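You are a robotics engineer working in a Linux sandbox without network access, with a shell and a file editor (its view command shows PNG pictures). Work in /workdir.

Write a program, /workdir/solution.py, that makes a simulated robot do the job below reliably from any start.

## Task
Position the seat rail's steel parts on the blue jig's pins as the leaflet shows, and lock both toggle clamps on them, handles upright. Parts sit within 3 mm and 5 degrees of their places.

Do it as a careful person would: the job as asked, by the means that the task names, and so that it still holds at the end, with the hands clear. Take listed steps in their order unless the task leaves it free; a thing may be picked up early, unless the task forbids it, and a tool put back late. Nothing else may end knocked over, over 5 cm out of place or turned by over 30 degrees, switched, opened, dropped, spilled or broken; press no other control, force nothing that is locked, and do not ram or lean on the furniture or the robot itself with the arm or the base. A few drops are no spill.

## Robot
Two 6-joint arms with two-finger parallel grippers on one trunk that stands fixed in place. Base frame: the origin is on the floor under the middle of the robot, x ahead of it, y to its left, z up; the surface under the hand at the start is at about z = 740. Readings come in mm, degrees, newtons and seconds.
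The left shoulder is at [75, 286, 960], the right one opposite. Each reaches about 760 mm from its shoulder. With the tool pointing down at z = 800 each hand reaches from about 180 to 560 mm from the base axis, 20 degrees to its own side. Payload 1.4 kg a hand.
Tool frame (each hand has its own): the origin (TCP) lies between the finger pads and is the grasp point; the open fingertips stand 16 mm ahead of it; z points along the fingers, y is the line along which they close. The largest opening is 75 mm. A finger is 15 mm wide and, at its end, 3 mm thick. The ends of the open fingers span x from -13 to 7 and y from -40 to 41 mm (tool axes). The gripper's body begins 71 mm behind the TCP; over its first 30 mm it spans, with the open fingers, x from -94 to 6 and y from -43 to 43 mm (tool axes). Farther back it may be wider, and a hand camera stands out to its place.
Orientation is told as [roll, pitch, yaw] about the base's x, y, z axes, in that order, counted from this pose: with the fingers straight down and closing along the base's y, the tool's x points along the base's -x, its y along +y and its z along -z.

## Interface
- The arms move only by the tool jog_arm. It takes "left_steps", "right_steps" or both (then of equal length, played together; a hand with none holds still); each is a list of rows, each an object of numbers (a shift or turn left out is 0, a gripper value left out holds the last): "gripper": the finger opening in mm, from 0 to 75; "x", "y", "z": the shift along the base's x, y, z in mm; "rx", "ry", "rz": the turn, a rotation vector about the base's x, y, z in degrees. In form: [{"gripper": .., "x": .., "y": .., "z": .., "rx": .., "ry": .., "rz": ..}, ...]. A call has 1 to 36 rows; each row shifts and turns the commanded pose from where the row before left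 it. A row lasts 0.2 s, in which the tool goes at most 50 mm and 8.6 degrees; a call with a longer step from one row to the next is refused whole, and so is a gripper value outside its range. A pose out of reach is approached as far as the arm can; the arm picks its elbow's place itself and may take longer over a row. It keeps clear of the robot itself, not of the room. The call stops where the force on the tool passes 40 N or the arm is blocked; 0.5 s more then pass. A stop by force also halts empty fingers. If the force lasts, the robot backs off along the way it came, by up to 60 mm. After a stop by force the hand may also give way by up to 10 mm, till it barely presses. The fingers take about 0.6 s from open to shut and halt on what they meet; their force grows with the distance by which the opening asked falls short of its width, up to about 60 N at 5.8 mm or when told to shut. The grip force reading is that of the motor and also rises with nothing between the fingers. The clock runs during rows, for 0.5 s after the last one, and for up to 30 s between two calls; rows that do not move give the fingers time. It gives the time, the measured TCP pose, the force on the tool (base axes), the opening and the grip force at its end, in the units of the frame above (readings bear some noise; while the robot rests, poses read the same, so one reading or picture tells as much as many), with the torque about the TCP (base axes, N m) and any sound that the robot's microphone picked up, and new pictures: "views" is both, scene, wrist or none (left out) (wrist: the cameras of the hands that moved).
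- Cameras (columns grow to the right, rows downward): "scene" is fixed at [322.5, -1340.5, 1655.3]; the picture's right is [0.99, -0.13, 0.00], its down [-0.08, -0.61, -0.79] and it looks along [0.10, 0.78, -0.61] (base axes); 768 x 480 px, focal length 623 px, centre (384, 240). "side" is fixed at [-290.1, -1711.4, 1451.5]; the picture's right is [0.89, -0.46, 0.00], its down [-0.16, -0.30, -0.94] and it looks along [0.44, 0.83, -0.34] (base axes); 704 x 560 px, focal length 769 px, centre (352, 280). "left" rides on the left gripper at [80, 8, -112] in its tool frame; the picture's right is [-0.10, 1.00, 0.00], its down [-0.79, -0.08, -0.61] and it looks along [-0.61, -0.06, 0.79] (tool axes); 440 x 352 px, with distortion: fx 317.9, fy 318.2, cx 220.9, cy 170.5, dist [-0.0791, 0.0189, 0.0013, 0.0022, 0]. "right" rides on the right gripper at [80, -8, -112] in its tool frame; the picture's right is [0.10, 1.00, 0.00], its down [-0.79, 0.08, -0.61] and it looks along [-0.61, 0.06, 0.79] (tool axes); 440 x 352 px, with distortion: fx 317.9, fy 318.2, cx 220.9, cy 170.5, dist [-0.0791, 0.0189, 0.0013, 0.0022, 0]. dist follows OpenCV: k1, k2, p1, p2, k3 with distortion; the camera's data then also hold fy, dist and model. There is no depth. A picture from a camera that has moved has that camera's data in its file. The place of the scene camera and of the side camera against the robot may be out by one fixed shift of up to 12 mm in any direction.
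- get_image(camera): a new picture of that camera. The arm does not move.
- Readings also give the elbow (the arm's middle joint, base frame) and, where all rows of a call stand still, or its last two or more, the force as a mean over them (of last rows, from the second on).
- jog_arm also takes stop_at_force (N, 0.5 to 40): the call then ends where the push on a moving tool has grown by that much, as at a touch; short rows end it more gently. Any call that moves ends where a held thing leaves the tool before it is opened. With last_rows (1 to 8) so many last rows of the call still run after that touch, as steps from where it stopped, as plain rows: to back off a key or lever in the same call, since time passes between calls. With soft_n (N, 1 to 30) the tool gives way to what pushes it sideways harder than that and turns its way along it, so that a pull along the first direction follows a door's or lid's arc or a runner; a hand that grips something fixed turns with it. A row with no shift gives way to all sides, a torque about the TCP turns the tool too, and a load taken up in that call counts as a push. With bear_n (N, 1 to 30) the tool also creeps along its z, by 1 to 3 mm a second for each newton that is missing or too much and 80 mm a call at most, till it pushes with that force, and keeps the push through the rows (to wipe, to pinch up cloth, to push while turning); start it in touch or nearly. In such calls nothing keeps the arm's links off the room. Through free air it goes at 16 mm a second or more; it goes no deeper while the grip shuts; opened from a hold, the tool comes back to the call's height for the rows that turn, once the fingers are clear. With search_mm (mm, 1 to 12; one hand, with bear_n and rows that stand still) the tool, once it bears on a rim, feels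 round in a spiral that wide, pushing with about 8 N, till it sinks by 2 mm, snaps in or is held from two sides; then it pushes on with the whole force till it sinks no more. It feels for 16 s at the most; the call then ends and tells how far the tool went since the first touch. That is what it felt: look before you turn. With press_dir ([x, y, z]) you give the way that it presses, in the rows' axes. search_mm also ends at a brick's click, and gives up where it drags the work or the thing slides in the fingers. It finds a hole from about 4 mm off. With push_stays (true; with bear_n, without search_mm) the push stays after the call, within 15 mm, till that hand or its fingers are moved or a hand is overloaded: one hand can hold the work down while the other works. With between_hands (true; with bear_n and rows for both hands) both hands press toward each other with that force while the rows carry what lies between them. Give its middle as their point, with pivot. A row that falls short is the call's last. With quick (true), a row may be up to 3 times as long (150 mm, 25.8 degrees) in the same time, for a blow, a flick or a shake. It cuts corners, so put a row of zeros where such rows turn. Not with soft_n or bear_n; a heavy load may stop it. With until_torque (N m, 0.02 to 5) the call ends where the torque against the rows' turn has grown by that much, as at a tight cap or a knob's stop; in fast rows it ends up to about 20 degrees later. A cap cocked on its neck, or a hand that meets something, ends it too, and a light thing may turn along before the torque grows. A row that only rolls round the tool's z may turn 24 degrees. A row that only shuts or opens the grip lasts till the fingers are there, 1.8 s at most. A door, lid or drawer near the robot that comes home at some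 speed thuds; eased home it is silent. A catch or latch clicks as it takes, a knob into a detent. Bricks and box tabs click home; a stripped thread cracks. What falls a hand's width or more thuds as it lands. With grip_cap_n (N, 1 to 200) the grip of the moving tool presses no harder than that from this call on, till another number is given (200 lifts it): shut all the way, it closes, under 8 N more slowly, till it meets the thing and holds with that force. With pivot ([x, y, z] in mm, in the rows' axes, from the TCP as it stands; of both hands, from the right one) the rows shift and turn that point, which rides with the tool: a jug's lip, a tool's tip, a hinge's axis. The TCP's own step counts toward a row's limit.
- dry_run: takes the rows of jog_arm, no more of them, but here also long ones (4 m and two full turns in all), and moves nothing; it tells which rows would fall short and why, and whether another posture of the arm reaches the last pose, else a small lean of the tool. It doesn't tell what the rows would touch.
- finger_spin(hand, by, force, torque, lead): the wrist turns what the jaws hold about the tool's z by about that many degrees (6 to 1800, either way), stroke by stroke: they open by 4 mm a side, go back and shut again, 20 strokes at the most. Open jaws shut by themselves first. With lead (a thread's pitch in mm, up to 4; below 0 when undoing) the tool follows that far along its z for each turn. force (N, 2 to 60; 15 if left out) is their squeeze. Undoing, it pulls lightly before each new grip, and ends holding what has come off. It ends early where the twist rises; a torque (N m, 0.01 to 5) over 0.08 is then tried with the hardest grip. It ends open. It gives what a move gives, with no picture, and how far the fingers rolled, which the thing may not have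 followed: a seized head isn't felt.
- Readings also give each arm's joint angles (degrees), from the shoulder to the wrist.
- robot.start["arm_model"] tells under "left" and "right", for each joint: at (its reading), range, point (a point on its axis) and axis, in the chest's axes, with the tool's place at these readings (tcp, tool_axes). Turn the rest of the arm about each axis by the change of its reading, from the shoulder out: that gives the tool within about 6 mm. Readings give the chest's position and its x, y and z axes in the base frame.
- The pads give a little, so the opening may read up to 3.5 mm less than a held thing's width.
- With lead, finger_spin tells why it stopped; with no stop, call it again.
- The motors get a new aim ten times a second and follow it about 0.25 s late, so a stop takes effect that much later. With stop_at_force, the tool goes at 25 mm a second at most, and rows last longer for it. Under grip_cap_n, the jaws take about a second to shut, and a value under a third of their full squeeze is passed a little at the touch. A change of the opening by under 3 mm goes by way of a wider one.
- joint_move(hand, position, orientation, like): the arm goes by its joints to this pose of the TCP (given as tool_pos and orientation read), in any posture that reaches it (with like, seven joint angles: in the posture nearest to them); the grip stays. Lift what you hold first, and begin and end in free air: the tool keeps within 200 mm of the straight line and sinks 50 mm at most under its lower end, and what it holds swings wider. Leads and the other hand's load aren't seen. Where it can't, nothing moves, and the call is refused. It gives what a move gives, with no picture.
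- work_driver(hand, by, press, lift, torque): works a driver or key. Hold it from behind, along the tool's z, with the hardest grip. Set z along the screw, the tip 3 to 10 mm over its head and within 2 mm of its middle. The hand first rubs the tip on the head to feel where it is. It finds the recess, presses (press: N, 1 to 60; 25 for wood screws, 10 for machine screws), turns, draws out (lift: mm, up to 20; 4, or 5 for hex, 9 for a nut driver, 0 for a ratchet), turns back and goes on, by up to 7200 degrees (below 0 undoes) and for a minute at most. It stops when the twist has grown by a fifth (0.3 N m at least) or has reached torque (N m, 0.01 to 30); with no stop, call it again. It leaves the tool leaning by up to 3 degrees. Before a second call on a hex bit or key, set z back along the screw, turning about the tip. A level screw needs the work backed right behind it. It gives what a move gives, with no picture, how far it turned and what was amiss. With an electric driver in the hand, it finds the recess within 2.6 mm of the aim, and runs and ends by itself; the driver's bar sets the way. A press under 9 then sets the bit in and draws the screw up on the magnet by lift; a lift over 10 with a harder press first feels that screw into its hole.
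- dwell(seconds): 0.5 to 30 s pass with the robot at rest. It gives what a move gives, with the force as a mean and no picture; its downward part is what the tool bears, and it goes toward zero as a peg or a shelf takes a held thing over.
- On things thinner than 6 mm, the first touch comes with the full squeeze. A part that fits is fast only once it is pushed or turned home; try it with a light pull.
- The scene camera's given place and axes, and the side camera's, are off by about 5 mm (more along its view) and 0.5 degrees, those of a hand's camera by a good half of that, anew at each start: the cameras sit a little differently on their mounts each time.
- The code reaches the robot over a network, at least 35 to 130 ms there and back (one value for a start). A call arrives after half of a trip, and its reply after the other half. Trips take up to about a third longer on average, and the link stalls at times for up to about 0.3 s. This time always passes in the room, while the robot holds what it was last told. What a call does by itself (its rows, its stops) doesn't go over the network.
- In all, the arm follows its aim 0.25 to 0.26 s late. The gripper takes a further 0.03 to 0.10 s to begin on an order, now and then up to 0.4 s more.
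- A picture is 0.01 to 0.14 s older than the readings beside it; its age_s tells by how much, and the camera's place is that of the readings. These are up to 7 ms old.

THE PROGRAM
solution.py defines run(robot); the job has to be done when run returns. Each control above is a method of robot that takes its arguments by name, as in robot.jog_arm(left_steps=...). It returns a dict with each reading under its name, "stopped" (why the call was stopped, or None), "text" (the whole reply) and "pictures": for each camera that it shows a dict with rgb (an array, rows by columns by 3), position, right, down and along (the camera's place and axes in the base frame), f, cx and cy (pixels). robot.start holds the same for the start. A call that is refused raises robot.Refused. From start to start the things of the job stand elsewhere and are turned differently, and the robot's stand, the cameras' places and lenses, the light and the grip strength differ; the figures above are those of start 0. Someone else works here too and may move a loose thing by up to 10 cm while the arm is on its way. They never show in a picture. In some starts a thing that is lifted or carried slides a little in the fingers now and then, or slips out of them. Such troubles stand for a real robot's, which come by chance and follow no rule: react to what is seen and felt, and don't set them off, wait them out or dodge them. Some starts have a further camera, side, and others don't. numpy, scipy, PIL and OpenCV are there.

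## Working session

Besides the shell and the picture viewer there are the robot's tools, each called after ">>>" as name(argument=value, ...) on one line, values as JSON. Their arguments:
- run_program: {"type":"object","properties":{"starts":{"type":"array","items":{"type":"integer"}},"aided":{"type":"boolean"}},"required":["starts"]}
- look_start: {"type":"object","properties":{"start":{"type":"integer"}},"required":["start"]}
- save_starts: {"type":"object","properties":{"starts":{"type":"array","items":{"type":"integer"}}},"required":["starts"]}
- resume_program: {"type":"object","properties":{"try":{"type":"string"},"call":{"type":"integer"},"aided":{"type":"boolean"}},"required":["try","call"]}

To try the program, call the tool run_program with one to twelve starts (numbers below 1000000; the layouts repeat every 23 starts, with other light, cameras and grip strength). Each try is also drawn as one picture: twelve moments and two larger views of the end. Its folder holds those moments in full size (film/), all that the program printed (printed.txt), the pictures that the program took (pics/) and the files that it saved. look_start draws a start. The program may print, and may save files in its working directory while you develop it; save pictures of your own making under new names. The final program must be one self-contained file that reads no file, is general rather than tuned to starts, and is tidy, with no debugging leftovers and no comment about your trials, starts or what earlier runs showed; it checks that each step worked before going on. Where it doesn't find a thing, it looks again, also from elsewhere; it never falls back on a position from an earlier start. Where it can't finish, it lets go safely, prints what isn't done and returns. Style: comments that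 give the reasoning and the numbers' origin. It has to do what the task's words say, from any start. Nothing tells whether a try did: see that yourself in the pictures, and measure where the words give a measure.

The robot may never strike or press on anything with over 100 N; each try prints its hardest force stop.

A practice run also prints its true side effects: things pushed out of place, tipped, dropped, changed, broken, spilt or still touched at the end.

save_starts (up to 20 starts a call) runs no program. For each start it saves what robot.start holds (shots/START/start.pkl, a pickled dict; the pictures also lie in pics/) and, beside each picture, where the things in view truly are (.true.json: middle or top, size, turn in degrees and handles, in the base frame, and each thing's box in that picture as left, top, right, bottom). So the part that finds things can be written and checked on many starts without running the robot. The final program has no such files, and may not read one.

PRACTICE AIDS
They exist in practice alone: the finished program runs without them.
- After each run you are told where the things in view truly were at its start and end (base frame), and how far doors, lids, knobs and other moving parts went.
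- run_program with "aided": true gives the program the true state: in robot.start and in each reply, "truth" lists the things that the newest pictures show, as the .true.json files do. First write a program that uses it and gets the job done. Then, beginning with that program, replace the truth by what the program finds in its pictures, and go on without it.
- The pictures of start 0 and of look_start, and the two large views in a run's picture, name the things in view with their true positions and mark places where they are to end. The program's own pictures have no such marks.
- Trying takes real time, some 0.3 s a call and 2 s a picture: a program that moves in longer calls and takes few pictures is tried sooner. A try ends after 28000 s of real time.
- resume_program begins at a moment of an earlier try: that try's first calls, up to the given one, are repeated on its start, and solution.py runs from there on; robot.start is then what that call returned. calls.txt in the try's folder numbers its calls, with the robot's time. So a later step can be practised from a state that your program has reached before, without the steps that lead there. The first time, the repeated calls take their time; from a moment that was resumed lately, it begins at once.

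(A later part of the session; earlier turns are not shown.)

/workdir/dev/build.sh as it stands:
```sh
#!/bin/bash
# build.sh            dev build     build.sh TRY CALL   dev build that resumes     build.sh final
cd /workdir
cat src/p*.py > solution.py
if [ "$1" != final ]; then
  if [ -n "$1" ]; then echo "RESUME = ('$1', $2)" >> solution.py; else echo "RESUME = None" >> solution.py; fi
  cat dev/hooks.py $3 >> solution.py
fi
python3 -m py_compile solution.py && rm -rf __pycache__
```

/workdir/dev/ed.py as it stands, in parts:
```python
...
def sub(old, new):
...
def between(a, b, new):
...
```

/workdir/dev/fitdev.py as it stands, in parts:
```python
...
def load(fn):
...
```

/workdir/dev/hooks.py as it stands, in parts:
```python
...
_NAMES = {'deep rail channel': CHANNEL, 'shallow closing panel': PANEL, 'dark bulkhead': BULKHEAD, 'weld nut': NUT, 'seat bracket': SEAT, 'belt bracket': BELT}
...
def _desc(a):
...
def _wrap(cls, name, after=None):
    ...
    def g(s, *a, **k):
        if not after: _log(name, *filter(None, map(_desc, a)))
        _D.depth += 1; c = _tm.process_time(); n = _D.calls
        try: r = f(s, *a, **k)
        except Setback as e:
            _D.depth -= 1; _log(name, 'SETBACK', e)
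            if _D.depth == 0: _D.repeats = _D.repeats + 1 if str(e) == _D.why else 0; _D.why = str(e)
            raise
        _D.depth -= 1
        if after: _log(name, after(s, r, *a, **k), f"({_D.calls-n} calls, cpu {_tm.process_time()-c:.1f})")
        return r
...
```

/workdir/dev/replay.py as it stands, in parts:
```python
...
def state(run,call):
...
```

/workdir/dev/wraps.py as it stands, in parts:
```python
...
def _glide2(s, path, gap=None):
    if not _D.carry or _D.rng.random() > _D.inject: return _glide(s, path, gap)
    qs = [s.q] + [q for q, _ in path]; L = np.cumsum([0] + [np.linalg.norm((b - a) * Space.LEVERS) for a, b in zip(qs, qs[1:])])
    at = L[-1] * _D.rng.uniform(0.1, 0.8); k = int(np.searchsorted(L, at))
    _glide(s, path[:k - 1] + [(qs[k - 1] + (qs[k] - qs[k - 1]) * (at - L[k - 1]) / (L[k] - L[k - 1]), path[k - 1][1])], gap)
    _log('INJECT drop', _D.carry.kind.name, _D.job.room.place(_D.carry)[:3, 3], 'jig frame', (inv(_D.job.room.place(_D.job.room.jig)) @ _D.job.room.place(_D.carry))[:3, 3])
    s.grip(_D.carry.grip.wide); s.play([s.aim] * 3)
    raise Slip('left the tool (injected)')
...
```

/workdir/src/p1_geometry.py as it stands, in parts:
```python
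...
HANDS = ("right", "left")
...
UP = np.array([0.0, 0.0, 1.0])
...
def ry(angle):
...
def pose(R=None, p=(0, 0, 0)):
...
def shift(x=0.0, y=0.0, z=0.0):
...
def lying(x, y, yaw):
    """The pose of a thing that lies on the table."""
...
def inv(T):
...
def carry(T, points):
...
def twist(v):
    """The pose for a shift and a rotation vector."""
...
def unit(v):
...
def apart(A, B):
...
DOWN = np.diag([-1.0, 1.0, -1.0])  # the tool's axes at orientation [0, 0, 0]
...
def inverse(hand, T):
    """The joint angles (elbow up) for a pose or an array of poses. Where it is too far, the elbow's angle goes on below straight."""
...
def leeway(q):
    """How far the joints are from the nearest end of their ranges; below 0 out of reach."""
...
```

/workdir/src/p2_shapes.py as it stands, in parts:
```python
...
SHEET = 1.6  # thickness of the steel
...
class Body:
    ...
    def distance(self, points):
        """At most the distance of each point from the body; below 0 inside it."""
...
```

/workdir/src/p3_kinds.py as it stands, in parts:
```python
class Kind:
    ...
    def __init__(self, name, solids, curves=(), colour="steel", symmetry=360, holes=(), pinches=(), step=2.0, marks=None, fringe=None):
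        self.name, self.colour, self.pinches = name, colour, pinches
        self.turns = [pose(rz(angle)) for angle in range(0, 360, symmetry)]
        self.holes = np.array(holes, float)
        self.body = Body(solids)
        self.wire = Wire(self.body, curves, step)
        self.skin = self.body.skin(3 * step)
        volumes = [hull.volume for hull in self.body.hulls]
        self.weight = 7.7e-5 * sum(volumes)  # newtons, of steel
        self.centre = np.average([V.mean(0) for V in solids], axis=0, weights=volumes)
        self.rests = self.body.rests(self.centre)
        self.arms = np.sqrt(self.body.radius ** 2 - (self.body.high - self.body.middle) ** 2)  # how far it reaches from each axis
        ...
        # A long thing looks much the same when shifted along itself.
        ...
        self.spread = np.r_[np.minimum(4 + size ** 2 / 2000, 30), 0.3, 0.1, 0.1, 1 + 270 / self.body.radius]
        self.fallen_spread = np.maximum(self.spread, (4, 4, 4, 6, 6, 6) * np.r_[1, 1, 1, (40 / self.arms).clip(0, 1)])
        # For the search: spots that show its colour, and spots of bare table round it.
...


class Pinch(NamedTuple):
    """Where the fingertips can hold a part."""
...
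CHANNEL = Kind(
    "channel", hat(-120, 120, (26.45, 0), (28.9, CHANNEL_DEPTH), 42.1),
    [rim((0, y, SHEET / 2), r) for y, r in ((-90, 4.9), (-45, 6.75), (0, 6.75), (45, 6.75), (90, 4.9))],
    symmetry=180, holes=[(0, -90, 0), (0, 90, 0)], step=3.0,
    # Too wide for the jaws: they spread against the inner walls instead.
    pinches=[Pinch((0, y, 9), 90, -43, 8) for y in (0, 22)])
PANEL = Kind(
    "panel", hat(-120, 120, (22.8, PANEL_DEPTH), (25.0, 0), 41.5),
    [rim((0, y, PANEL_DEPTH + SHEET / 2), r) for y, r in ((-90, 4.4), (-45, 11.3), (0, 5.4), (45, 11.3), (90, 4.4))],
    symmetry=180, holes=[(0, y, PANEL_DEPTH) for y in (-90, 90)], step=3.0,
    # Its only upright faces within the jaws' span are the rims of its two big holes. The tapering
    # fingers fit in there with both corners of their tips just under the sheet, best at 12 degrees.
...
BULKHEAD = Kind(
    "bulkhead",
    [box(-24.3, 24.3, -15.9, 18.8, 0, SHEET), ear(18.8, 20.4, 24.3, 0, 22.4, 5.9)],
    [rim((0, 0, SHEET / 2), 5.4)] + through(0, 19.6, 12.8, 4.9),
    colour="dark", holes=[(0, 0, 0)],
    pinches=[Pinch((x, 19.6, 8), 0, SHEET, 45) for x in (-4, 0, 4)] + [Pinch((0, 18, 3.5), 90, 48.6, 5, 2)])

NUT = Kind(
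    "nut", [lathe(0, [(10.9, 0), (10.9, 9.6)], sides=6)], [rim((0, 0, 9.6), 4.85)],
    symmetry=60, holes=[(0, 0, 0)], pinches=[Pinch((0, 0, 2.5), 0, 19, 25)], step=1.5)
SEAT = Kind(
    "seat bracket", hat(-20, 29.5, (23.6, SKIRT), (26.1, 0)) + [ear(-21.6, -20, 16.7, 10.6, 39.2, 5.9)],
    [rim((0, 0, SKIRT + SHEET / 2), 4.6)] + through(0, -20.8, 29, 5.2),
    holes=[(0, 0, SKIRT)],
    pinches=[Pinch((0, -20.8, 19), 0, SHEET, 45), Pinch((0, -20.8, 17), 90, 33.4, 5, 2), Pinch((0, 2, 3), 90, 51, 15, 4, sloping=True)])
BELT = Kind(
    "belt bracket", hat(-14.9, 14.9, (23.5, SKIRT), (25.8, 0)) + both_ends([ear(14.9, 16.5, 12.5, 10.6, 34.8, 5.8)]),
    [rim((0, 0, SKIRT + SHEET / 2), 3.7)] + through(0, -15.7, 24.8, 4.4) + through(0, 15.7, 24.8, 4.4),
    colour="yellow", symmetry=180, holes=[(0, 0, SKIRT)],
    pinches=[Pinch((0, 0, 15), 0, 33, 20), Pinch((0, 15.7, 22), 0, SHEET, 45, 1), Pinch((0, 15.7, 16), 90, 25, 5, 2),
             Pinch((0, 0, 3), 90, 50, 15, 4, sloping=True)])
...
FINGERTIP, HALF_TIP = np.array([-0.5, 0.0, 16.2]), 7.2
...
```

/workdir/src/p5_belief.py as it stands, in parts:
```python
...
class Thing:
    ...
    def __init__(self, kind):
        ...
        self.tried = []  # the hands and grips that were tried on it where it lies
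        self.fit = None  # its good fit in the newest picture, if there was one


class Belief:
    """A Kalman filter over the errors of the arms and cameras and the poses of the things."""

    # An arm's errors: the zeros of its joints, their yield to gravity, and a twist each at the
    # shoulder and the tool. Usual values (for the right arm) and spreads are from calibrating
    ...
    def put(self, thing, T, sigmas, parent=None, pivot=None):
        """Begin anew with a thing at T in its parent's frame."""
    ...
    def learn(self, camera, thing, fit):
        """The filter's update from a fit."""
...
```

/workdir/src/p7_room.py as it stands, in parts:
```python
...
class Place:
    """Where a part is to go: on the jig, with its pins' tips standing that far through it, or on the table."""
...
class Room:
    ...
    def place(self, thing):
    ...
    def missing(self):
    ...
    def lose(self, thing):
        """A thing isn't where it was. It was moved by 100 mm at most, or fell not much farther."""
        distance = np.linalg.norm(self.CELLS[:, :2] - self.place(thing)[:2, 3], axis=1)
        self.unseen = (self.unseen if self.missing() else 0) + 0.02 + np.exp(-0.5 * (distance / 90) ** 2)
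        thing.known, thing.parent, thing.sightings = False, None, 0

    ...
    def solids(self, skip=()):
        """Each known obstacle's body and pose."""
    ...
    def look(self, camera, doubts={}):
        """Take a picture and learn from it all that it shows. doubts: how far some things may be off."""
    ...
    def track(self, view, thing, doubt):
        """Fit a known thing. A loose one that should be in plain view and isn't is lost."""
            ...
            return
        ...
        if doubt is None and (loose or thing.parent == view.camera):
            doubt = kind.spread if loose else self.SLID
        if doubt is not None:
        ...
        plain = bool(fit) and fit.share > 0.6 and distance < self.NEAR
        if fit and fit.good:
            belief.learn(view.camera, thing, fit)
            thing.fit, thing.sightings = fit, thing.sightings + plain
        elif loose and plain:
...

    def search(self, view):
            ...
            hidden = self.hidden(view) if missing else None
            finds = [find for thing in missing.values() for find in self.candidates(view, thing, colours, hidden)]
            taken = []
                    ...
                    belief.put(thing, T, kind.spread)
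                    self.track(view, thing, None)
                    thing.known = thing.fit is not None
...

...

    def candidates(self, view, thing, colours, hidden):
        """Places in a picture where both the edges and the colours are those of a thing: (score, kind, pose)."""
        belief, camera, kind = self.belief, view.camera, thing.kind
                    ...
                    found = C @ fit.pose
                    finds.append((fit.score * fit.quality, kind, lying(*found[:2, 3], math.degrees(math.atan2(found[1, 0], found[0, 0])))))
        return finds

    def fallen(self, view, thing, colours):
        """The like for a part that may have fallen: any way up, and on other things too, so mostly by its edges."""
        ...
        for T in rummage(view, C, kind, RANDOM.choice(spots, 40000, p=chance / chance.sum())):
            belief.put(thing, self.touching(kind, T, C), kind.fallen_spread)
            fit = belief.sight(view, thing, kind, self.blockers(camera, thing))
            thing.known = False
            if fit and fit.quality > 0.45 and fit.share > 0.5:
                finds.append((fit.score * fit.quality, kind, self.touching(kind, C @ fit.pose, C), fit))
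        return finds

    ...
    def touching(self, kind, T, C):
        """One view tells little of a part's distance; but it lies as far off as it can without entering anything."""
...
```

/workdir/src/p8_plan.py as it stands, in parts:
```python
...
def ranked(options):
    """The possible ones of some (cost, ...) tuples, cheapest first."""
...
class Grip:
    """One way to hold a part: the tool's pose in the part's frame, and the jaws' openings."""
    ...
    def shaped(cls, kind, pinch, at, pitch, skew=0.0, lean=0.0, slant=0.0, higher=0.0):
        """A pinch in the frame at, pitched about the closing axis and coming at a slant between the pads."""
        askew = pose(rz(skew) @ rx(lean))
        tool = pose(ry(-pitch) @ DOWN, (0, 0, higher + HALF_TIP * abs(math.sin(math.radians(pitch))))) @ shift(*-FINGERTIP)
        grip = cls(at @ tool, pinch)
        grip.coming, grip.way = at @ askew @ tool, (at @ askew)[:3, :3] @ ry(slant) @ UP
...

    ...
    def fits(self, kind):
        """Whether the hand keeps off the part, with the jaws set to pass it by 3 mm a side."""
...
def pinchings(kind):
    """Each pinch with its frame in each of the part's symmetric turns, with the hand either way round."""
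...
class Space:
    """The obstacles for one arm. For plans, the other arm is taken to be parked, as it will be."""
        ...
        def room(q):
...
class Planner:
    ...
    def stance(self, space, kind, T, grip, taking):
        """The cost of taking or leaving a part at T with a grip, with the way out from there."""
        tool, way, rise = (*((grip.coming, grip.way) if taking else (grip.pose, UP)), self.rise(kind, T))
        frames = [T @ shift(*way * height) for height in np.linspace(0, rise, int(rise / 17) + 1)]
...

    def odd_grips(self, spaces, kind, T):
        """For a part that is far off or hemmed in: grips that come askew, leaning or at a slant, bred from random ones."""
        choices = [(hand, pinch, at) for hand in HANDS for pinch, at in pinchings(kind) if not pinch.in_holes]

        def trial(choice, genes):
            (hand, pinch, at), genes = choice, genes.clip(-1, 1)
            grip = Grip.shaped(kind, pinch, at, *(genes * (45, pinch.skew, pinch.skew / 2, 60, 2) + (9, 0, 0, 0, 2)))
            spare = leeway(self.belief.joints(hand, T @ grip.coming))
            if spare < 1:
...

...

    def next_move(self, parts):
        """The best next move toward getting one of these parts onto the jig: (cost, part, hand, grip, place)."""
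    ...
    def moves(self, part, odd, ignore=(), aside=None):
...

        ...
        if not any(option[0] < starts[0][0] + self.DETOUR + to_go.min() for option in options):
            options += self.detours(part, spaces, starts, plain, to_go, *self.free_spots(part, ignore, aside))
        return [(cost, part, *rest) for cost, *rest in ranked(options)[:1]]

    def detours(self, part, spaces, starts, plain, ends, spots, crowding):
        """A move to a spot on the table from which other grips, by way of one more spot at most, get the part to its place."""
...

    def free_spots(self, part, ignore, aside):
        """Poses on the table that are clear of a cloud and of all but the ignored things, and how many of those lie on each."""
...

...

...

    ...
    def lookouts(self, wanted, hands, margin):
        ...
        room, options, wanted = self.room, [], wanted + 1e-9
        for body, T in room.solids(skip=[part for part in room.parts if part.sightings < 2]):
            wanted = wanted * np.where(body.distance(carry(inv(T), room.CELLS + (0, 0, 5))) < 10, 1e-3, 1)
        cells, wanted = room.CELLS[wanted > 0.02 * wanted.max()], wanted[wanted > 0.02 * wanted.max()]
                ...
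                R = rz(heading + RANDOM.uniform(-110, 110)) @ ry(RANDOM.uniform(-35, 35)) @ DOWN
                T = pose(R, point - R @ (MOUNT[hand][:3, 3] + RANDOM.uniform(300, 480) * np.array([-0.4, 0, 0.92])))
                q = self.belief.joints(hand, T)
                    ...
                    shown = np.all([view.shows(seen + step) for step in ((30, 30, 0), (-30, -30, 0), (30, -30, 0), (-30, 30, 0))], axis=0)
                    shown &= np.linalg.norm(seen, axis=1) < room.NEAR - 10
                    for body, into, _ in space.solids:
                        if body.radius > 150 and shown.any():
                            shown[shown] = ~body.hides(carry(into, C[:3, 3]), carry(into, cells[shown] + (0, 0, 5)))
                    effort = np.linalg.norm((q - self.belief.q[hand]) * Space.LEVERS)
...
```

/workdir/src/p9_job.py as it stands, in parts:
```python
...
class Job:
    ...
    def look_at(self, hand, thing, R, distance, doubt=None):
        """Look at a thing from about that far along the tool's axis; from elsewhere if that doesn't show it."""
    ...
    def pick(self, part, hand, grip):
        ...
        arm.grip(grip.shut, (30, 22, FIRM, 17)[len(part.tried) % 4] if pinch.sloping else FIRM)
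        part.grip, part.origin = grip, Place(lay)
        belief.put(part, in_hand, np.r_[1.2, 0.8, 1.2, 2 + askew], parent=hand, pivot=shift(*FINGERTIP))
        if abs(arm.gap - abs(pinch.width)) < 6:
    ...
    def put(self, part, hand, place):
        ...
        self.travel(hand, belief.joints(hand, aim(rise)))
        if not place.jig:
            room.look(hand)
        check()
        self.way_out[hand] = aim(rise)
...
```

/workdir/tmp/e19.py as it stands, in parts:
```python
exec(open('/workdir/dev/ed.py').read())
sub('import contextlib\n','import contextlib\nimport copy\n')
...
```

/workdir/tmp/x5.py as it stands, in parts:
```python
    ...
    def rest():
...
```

```bash
cd /workdir; cat > tmp/e20.py <<'EOF'
exec(open('/workdir/dev/ed.py').read())
sub('''        self.fit = None  # its good fit in the newest picture, if there was one
''','''        self.fit = None  # its good fit in the newest picture, if there was one
        self.tumbled = False  # it has fallen, and doesn't just stand on the table

    @property
    def spread(self):
        return self.kind.tumbled_spread if self.tumbled else self.kind.spread
''')
sub('self.fallen_spread = ','self.tumbled_spread = ')
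sub('''        self.unseen = (self.unseen if self.missing() else 0) + 0.02 + np.exp(-0.5 * (distance / 90) ** 2)
''','''        near = 0.02 + np.exp(-0.5 * (distance / 90) ** 2)
        # What was taken for a tumbled part may have been something else, so the search for that goes on much as it was.
        self.unseen = self.unseen + 0.1 * near if thing.tumbled else (self.unseen if self.missing() else 0) + near
''')
sub('doubt = kind.spread if loose else self.SLID','doubt = thing.spread if loose else self.SLID')
sub('''        if fit and fit.good:
            belief.learn(view.camera, thing, fit)
''','''        if fit and fit.good and not (thing.tumbled and fit.quality < 0.55):
            belief.learn(view.camera, thing, fit)
''')
between('''            finds = [find for thing in missing.values()''','''                    self.track(view, thing, None)''','''            # Most fallen parts land on their feet, so a tumbled pose has to fit clearly better.
            finds = [(score, False, kind, T) for kind, thing in missing.items() for score, T in self.standing(view, thing, colours, hidden)]
            for part in [thing for thing in self.missing() if thing.kind in kinds and thing.grip and camera in HANDS]:
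                finds += [(0.8 * score, True, part.kind, T) for score, T in self.tumbled(view, part, colours)]
            taken = []
            for _, tumbled, kind, T in sorted(finds, key=lambda find: -find[0]):
                thing = next((thing for thing in self.missing() if thing.kind is kind), None)
                if thing and all(kind.body.distance(carry(inv(T), spots)).min() > 0 for spots in taken):
                    thing.tumbled = tumbled
                    belief.put(thing, T, thing.spread)
''')
sub('''    def candidates(self, view, thing, colours, hidden):
        """Places in a picture where both the edges and the colours are those of a thing: (score, kind, pose)."""''','''    def standing(self, view, thing, colours, hidden):
        """Places on the table where both the edges and the colours are those of a thing: (score, pose)."""''')
sub('finds.append((fit.score * fit.quality, kind, lying(','finds.append((fit.score * fit.quality, lying(')
sub('''    def fallen(self, view, thing, colours):''','''    def tumbled(self, view, thing, colours):''')
sub('kind.fallen_spread)','kind.tumbled_spread)')
sub('''            if fit and fit.quality > 0.45 and fit.share > 0.5:
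                finds.append((fit.score * fit.quality, kind, self.touching(kind, C @ fit.pose, C), fit))
''','''            # Among so many poses some fit by chance, and the better the shorter their wire is.
            if fit and fit.good and fit.share > 0.5 and fit.score * (1 - 0.55 / fit.quality) > 3:
                finds.append((fit.score * fit.quality, self.touching(kind, C @ fit.pose, C)))
''')
# planning
sub('''        tool = pose(ry(-pitch) @ DOWN, (0, 0, higher + HALF_TIP * abs(math.sin(math.radians(pitch))))) @ shift(*-FINGERTIP)
''','''        deeper = np.interp(abs(pitch), (55, 90), (0, 6))  # fingers that come from the side or from below reach past the spot
        tool = pose(ry(-pitch) @ DOWN, (0, 0, higher + HALF_TIP * abs(math.sin(math.radians(pitch))))) @ shift(*deeper * UP - FINGERTIP)
''')
sub('else (grip.pose, UP)), self.rise','else (grip.pose, T[2, :3])), self.rise')
sub('''"""For a part that is far off or hemmed in: grips''','''"""For a part that is far off, hemmed in or tumbled: grips''')
sub('''            grip = Grip.shaped(kind, pinch, at, *(genes * (45, pinch.skew, pinch.skew / 2, 60, 2) + (9, 0, 0, 0, 2)))
''','''            tipped = math.degrees(math.atan2(*(T @ at)[2, [0, 2]]))  # about the closing axis
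            grip = Grip.shaped(kind, pinch, at, *(genes * (45, pinch.skew, pinch.skew / 2, 60, 2) + (9 - tipped, 0, 0, tipped, 2)))
''')
sub('''            options += self.detours(part, spaces, starts, plain, to_go, *self.free_spots(part, ignore, aside))
''','''            spots, crowding = self.free_spots(part, ignore, aside)
            options += self.detours(part, spaces, starts, plain, to_go, spots, crowding)
            options = ranked(options) or self.rightings(part, spaces, starts, spots)
''')
sub('''    def free_spots(self''','''    def rightings(self, part, spaces, starts, spots):
        """A part that lies on its side or back is set down on an edge, as near upright as the hand allows, to tip over the rest."""
        kind, here = part.kind, self.room.place(part)
        for tilt in range(10, int(math.degrees(math.acos(here[2, 2].clip(-1, 1)))) - 40, 10):
            options = []
            for cost, hand, grip in starts:
                lean = twist(np.r_[0, 0, 0, tilt * unit(np.cross(UP, grip.pose[:3, 2]))])
                poses = spots @ shift(z=-carry(lean, kind.skin)[:, 2].min()) @ lean
                poses = poses[leeway(inverse(hand, poses @ grip.pose)) > 8]
                nearest = sorted(poses, key=lambda T: apart(T, here))[:30]
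                options += [(cost + self.stance(spaces[hand], kind, T, grip, False), hand, grip, Place(T)) for T in nearest]
            if ranked(options):
                return options
        return []

    def free_spots(self''')
sub('''        for body, T in room.solids(skip=[part for part in room.parts if part.sightings < 2]):
''','''        fallen = any(thing.grip for thing in room.missing())  # only such a part may lie on the jig
        for body, T in room.solids(skip=[part for part in room.parts if part.sightings < 2] + [room.jig] * fallen):
''')
sub('carry(into, cells[shown] + (0, 0, 5)))','carry(into, cells[shown] + (0, 0, 15 if fallen else 5)))')
sub('''        part.grip, part.origin = grip, Place(lay)
''','''        part.grip, part.origin, part.tumbled = grip, Place(lay), False
''')
sub('''        if not place.jig:
            part.tried = []
            self.look_at(''','''        if place.pose[2, 2] < 0.99:  # let go on an edge, it tips over
            room.lose(part)
        elif not place.jig:
            part.tried = []
            self.look_at(''')
EOF
python3 tmp/e20.py
cat > tmp/d3.py <<'EOF'
exec(open('/workdir/dev/replay.py').read())
cases=pickle.load(open('tmp/drops.pkl','rb')); N=int(sys.argv[1]); good=len(sys.argv)>2
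final={(c['run'],c['first']):c for c in cases if c['n']==2}
tl=lambda T: round(math.degrees(math.acos(np.clip(T[2,2],-1,1))))
for c in cases:
    f=final.get((c['run'],c['first']),c)
    if c['n']==N and ((not f['known'] or 10<c['tilt']<170)!=good) and c['c'][2]>700:
        job,d=state(c['run'],c['call']); room=job.room
        for th in [room.jig,room.leaflet]+room.clamps+room.parts: th.tumbled=False
        miss=[th for th in room.missing() if th.kind.name==c['kind']]
        if not miss: continue
        th=miss[0]; room.look(d['camera']); s=f"{c['run'][9:]}:{c['call']} {c['kind'][:4]} {c['tilt']} {c['c']}"
        if th.known:
            T=room.place(th); s+=f" found d{np.linalg.norm(carry(T,th.kind.body.middle)-c['c']):.0f} t{tl(T)} {th.tumbled}"; t=time.time()
            if not good:
              try:
                cost,p,h,g,pl=job.planner.next_move([th]); s+=f" -> {'OTHER' if p is not th else ''} {h} c{cost:.0f} w{g.pinch.width} p{180-tl(g.pose)} world{180-tl(T@g.coming)} {'jig' if pl.jig else 'table'} tilt{tl(pl.pose)} world{180-tl(pl.pose@g.pose)}"
              except Setback: s+=' NO PLAN'
              s+=f' {time.time()-t:.0f}s'
        print(s,flush=True)
EOF
export OMP_NUM_THREADS=1; python3 tmp/d3.py 1 > tmp/d2_1.txt & python3 tmp/d3.py 0; wait; cat tmp/d2_1.txt | grep found
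```

```text
0:65 bulk 149 [ 405. -194.  741.] found d4 t151 True ->  right c28 w48.6 p126 world25 table tilt70 world56 9s
0:85 seat 0 [ 546. -476.  759.]
0:125 nut 0 [ 483. -245.  757.]
0:145 bulk 23 [460. -88. 760.] found d121 t150 True ->  right c32 w48.6 p142 world8 table tilt90 world52 6s
10:162 seat 90 [ 375. -300.  777.] found d6 t90 True ->  right c14 w51 p47 world43 table tilt10 world37 9s
10:183 chan 0 [198. -53. 753.]
12:70 bulk 149 [ 397. -123.  741.] found d3 t151 True ->  right c27 w48.6 p122 world29 table tilt80 world42 8s
12:91 nut 90 [387.  52. 751.]
14:38 bulk 90 [ 582. -147.  758.] found d6 t89 True NO PLAN 9s
14:98 nut 44 [ 375. -309.  750.]
14:120 nut 90 [ 429. -148.  761.] found d7 t66 True NO PLAN 22s
2:50 bulk 0 [ 384. -268.  763.] found d5 t6 True ->  right c2 w1.6 p20 world24 jig tilt0 world20 1s
2:71 seat 152 [ 569. -115.  746.] found d4 t151 True ->  right c28 w51 p121 world30 table tilt80 world41 5s
2:112 nut 90 [ 532. -268.  749.] found d5 t80 True ->  right c10 w19 p49 world36 jig tilt0 world49 8s
2:152 bulk 0 [ 383. -267.  763.] found d84 t87 True NO PLAN 13s
4:66 belt 92 [ 411. -108.  765.]
4:88 seat 152 [ 604. -326.  746.] found d9 t152 True ->  right c43 w51 p144 world14 table tilt90 world54 5s
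4:108 nut 0 [426. -80. 757.]
4:128 nut 0 [ 521. -250.  757.]
4:152 seat 152 [ 604. -326.  746.]
6:85 bulk 149 [415. -79. 741.] found d25 t20 True ->  right c2 w1.6 p20 world28 jig tilt0 world20 1s
6:125 seat 152 [ 362. -147.  746.]
6:145 bulk 149 [ 341. -224.  741.] found d166 t150 True ->  right c32 w48.6 p144 world6 table tilt90 world54 8s
8:54 belt 95 [ 510. -178.  760.]
8:99 seat 148 [450.  35. 764.] found d220 t107 True NO PLAN 2s
8:119 bulk 149 [382.  91. 741.] found d17 t150 True ->  left c39 w48.6 p155 world5 table tilt100 world55 10s
0:67 bulk 149 [ 405. -194.  741.] found d4 t150 True ->  right c31 w48.6 p136 world14 table tilt80 world56 7s
0:147 bulk 23 [460. -88. 760.] found d120 t149 True ->  right c29 w48.6 p132 world17 table tilt80 world52 6s
10:164 seat 90 [ 375. -300.  777.] found d5 t90 True ->  right c15 w51 p48 world42 table tilt10 world38 8s
12:72 bulk 149 [ 397. -123.  741.] found d3 t150 True ->  right c31 w48.6 p131 world19 table tilt80 world51 6s
14:40 bulk 90 [ 582. -147.  758.] found d7 t89 True NO PLAN 9s
2:52 bulk 0 [ 384. -268.  763.] found d164 t123 True ->  right c23 w1.6 p87 world53 table tilt30 world57 10s
2:73 seat 152 [ 569. -115.  746.] found d5 t151 True ->  right c28 w51 p120 world31 table tilt80 world40 5s
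2:154 bulk 0 [ 383. -267.  763.] found d6 t5 True ->  right c2 w1.6 p20 world20 jig tilt0 world20 1s
6:87 bulk 149 [415. -79. 741.] found d9 t150 True ->  right c31 w48.6 p144 world7 table tilt90 world54 9s
6:147 bulk 149 [ 341. -224.  741.] found d164 t150 True ->  right c31 w48.6 p138 world12 table tilt90 world48 10s
8:56 belt 95 [ 510. -178.  760.] found d17 t95 True ->  right c22 w50 p90 world21 table tilt50 world40 8s
8:101 seat 148 [450.  35. 764.] found d15 t145 True ->  right c30 w51 p107 world56 table tilt60 world47 7s
8:121 bulk 149 [382.  91. 741.] found d16 t150 True NO PLAN 14s
```

```bash
cd /workdir; cat > tmp/d4.py <<'EOF'
exec(open('/workdir/dev/replay.py').read())
tl=lambda T: round(math.degrees(math.acos(np.clip(T[2,2],-1,1))))
for kind in (BULKHEAD,SEAT,BELT,NUT,CHANNEL,PANEL):
    for pinch,at in pinchings(kind)[:8]:
        print(kind.name[:4],pinch.width,at[:2,3].round(),''.join('#' if Grip.shaped(kind,pinch,at,p,higher=2).fits(kind) else '.' if p else '0' for p in range(-180,181,10)))
for run,call,name in (('042_start14',38,'bulkhead'),('042_start8',121,'bulkhead')):
    job,d=state(run,call); room=job.room
    for th in [room.jig,room.leaflet]+room.clamps+room.parts: th.tumbled=False
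    th=[th for th in room.missing() if th.kind.name==name][0]; room.look(d['camera']); T=room.place(th); print(T.round(2))
    spaces={h:Space(room,h,skip=[th]) for h in HANDS}
    print([(round(c),h,_desc(g),180-tl(g.pose)) for c,h,g in job.planner.odd_grips(spaces,th.kind,T)])
EOF
OMP_NUM_THREADS=1 python3 tmp/d4.py
```

```text
bulk 1.6 [-4. 20.] ............#################........
bulk 1.6 [-4. 20.] ............#################........
bulk 1.6 [ 0. 20.] ............#################........
bulk 1.6 [ 0. 20.] ............#################........
bulk 1.6 [ 4. 20.] ............#################........
bulk 1.6 [ 4. 20.] ............#################........
bulk 48.6 [ 0. 18.] #####################################
bulk 48.6 [ 0. 18.] #####################################
seat 1.6 [  0. -21.] ............#################........
seat 1.6 [  0. -21.] ............#################........
seat 33.4 [  0. -21.] .............####################....
seat 33.4 [  0. -21.] .........###################.........
seat 51 [0. 2.] #####################################
seat 51 [0. 2.] #####################################
belt 33 [0. 0.] #####################################
belt 33 [0. 0.] #####################################
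belt 1.6 [ 0. 16.] ...........###################.......
belt 1.6 [ 0. 16.] ...........###################.......
belt 1.6 [ -0. -16.] ...........###################.......
belt 1.6 [ -0. -16.] ...........###################.......
belt 25 [ 0. 16.] .........###################.........
belt 25 [ 0. 16.] .............####################....
nut 19 [0. 0.] #####################################
nut 19 [0. 0.] #####################################
nut 19 [0. 0.] #####################################
nut 19 [0. 0.] #####################################
nut 19 [0. 0.] #####################################
nut 19 [0. 0.] #####################################
chan -43 [0. 0.] .................#######.............
chan -43 [0. 0.] .................#######.............
chan -43 [ 0. 22.] .................######..............
chan -43 [ 0. 22.] .................#######.............
chan -43 [ -0. -22.] .................######..............
chan -43 [ -0. -22.] .................#######.............
pane 71 [0. 0.] ..................0..................
pane 71 [0. 0.] ..................0..................
pane 71 [0. 0.] ..................0..................
pane 71 [0. 0.] ..................0..................
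pane 71 [0. 0.] ..................0..................
pane 71 [0. 0.] ..................0..................
pane 71 [0. 0.] ..................0..................
pane 71 [0. 0.] ..................0..................
[[   0.9   -0.    -0.5  580.6]
 [   0.5    0.     0.9 -155.9]
 [  -0.    -1.     0.   759.3]
 [   0.     0.     0.     1. ]]
[]
[[ -0.7   0.7   0.4 359.8]
 [  0.8   0.6   0.3  88.2]
 [  0.    0.5  -0.9 749.5]
 [  0.    0.    0.    1. ]]
[(37, 'left', 'grip(w48.6 pitch-30 askew[3. 0. 4.] way[-0.1  0.8 -0.6])', 150), (39, 'left', 'grip(w48.6 pitch24 askew[1. 0. 2.] way[-0.   1.  -0.2])', 156), (40, 'right', 'grip(w48.6 pitch17 askew[ 0.  0. -0.] way[ 0.   1.  -0.2])', 163)]
```

```bash
cd /workdir; cat > tmp/e21.py <<'EOF'
exec(open('/workdir/dev/ed.py').read())
sub('''    pinches=[Pinch((x, 19.6, 8), 0, SHEET, 45) for x in (-4, 0, 4)] + [Pinch((0, 18, 3.5), 90, 48.6, 5, 2)])''',
'''    pinches=[Pinch((x, 19.6, 8), 0, SHEET, 45) for x in (-4, 0, 4)]
    + [Pinch((0, 18, 3.5), 90, 48.6, 5, 2), Pinch((0, 4, -4), 90, 48.6, 5, 2, ())])  # the last for one that lies on its wall''')
sub('.clip(-1, 1)))) - 40, 10)','.clip(-1, 1)))) - 30, 10)')
EOF
python3 tmp/e21.py
cat > tmp/d5.py <<'EOF'
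exec(open('/workdir/dev/replay.py').read())
import collections
cases=pickle.load(open('tmp/drops.pkl','rb')); half=int(sys.argv[1])
final={(c['run'],c['first']):c for c in cases if c['n']==2}
tl=lambda T: round(math.degrees(math.acos(np.clip(T[2,2],-1,1)))); res=collections.defaultdict(str); tot=collections.Counter(); t0=time.time()
for c in cases:
    f=final.get((c['run'],c['first']),c)
    if (c['first']//2)%2==half and (not f['known'] or 10<c['tilt']<170 or c['n']==0) :
        job,d=state(c['run'],c['call']); room=job.room
        for th in [room.jig,room.leaflet]+room.clamps+room.parts: th.tumbled=False
        miss=[th for th in room.missing() if th.kind.name==c['kind']]
        if not miss: continue
        th=miss[0]
        for o in room.missing():
            if o is not th and o in room.parts: room.parts.remove(o)
        room.look(d['camera']); r='-'
        if th.known:
            T=room.place(th); m=carry(T,th.kind.body.middle); ts=[t for t in d['truth'] if _NAMES.get(t['name']) is th.kind]
            t=min(ts,key=lambda t:np.linalg.norm(m-t['centre']),default=None); r='F'
            if t and np.linalg.norm(m-t['centre'])<45:
                dt=abs(tl(T)-t['tilt']); dt=min(dt,abs(180-tl(T)-t['tilt'])) if th.kind is NUT else dt
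                r=('T' if th.tumbled else 'S') if dt<(20 if th.kind is NUT else 10) and abs(m[2]-t['centre'][2])<6 else 'w'
            if r in 'wF': r+=f'({th.fit.quality:.2f},{th.fit.score:.0f})'
        res[c['run'][9:],c['first'],c['kind'][:4],f['tilt']]+=r+' '; tot[r[0]]+=1
print('; '.join(f"{k[0]}:{k[1]} {k[2]}{k[3]} {v}" for k,v in res.items() if v!='S ')); print(dict(tot),round(time.time()-t0))
EOF
export OMP_NUM_THREADS=1; python3 tmp/d5.py 1 > tmp/d2_1.txt & python3 tmp/d5.py 0; wait; cat tmp/d2_1.txt
```

```text
10:160 seat90 T T T ; 10:181 chan0 - - - ; 12:68 bulk149 T T T ; 12:89 nut90 - - - ; 14:36 bulk90 T T - ; 14:96 nut44 - - - ; 2:48 bulk0 w(0.82,36) T - ; 2:69 seat152 T T - ; 4:64 belt92 T T - ; 8:52 belt95 - T T ; 8:97 seat148 F(0.63,21) - - ; 8:117 bulk149 T T T 
{'S': 11, 'T': 18, '-': 16, 'w': 1, 'F': 1} 128
0:63 bulk149 T T T ; 0:83 seat0 - - - ; 0:123 nut0 - - - ; 0:143 bulk23 T T T ; 10:74 nut0 - - F(0.71,7) ; 14:118 nut90 - F(0.60,10) - ; 2:90 seat0 - ; 2:110 nut90 T T ; 2:150 bulk0 T T T ; 4:86 seat152 T - - ; 4:106 nut0 - F(0.66,12) w(0.73,11) ; 4:126 nut0 - - - ; 4:150 seat152 - - - ; 6:83 bulk149 w(0.76,53) T T ; 6:123 seat152 - - - ; 6:143 bulk149 T T T 
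{'S': 14, 'T': 17, '-': 23, 'F': 3, 'w': 2} 157
```

```bash
cd /workdir; cat > tmp/e22.py <<'EOF'
exec(open('/workdir/dev/ed.py').read())
sub('''        fallen = any(thing.grip for thing in room.missing())  # only such a part may lie on the jig
''','''        fallen = any(thing.grip for thing in room.missing())  # such a part may lie on the jig, and is harder to tell
        farthest = 0.7 * room.NEAR if fallen else room.NEAR
''')
sub('RANDOM.uniform(300, 480) * np.array','RANDOM.uniform(0.6, 0.96) * farthest * np.array')
sub('< room.NEAR - 10','< farthest - 10')
EOF
python3 tmp/e22.py; echo 0.4 > dev/inject; echo 1500 > dev/limit; sed -i 's/if _D.depth == 0: _D.repeats = _D.repeats + 1 if str(e) == _D.why else 0/if _D.depth == 0: _D.repeats = _D.repeats + 1 if str(e) == _D.why and "injected" not in str(e) else 0/' dev/hooks.py; sed -i 's/_D.rng.random() > _D.inject:/_D.rng.random() > _D.inject * (0.5 if _D.carry.kind is CHANNEL else 1) * (not getattr(_D.carry, "dropped", 0)):/; s/^    s.grip(_D.carry.grip.wide);/    _D.carry.dropped = 1; s.grip(_D.carry.grip.wide);/' dev/wraps.py; dev/build.sh
```

```text
(no output)
```

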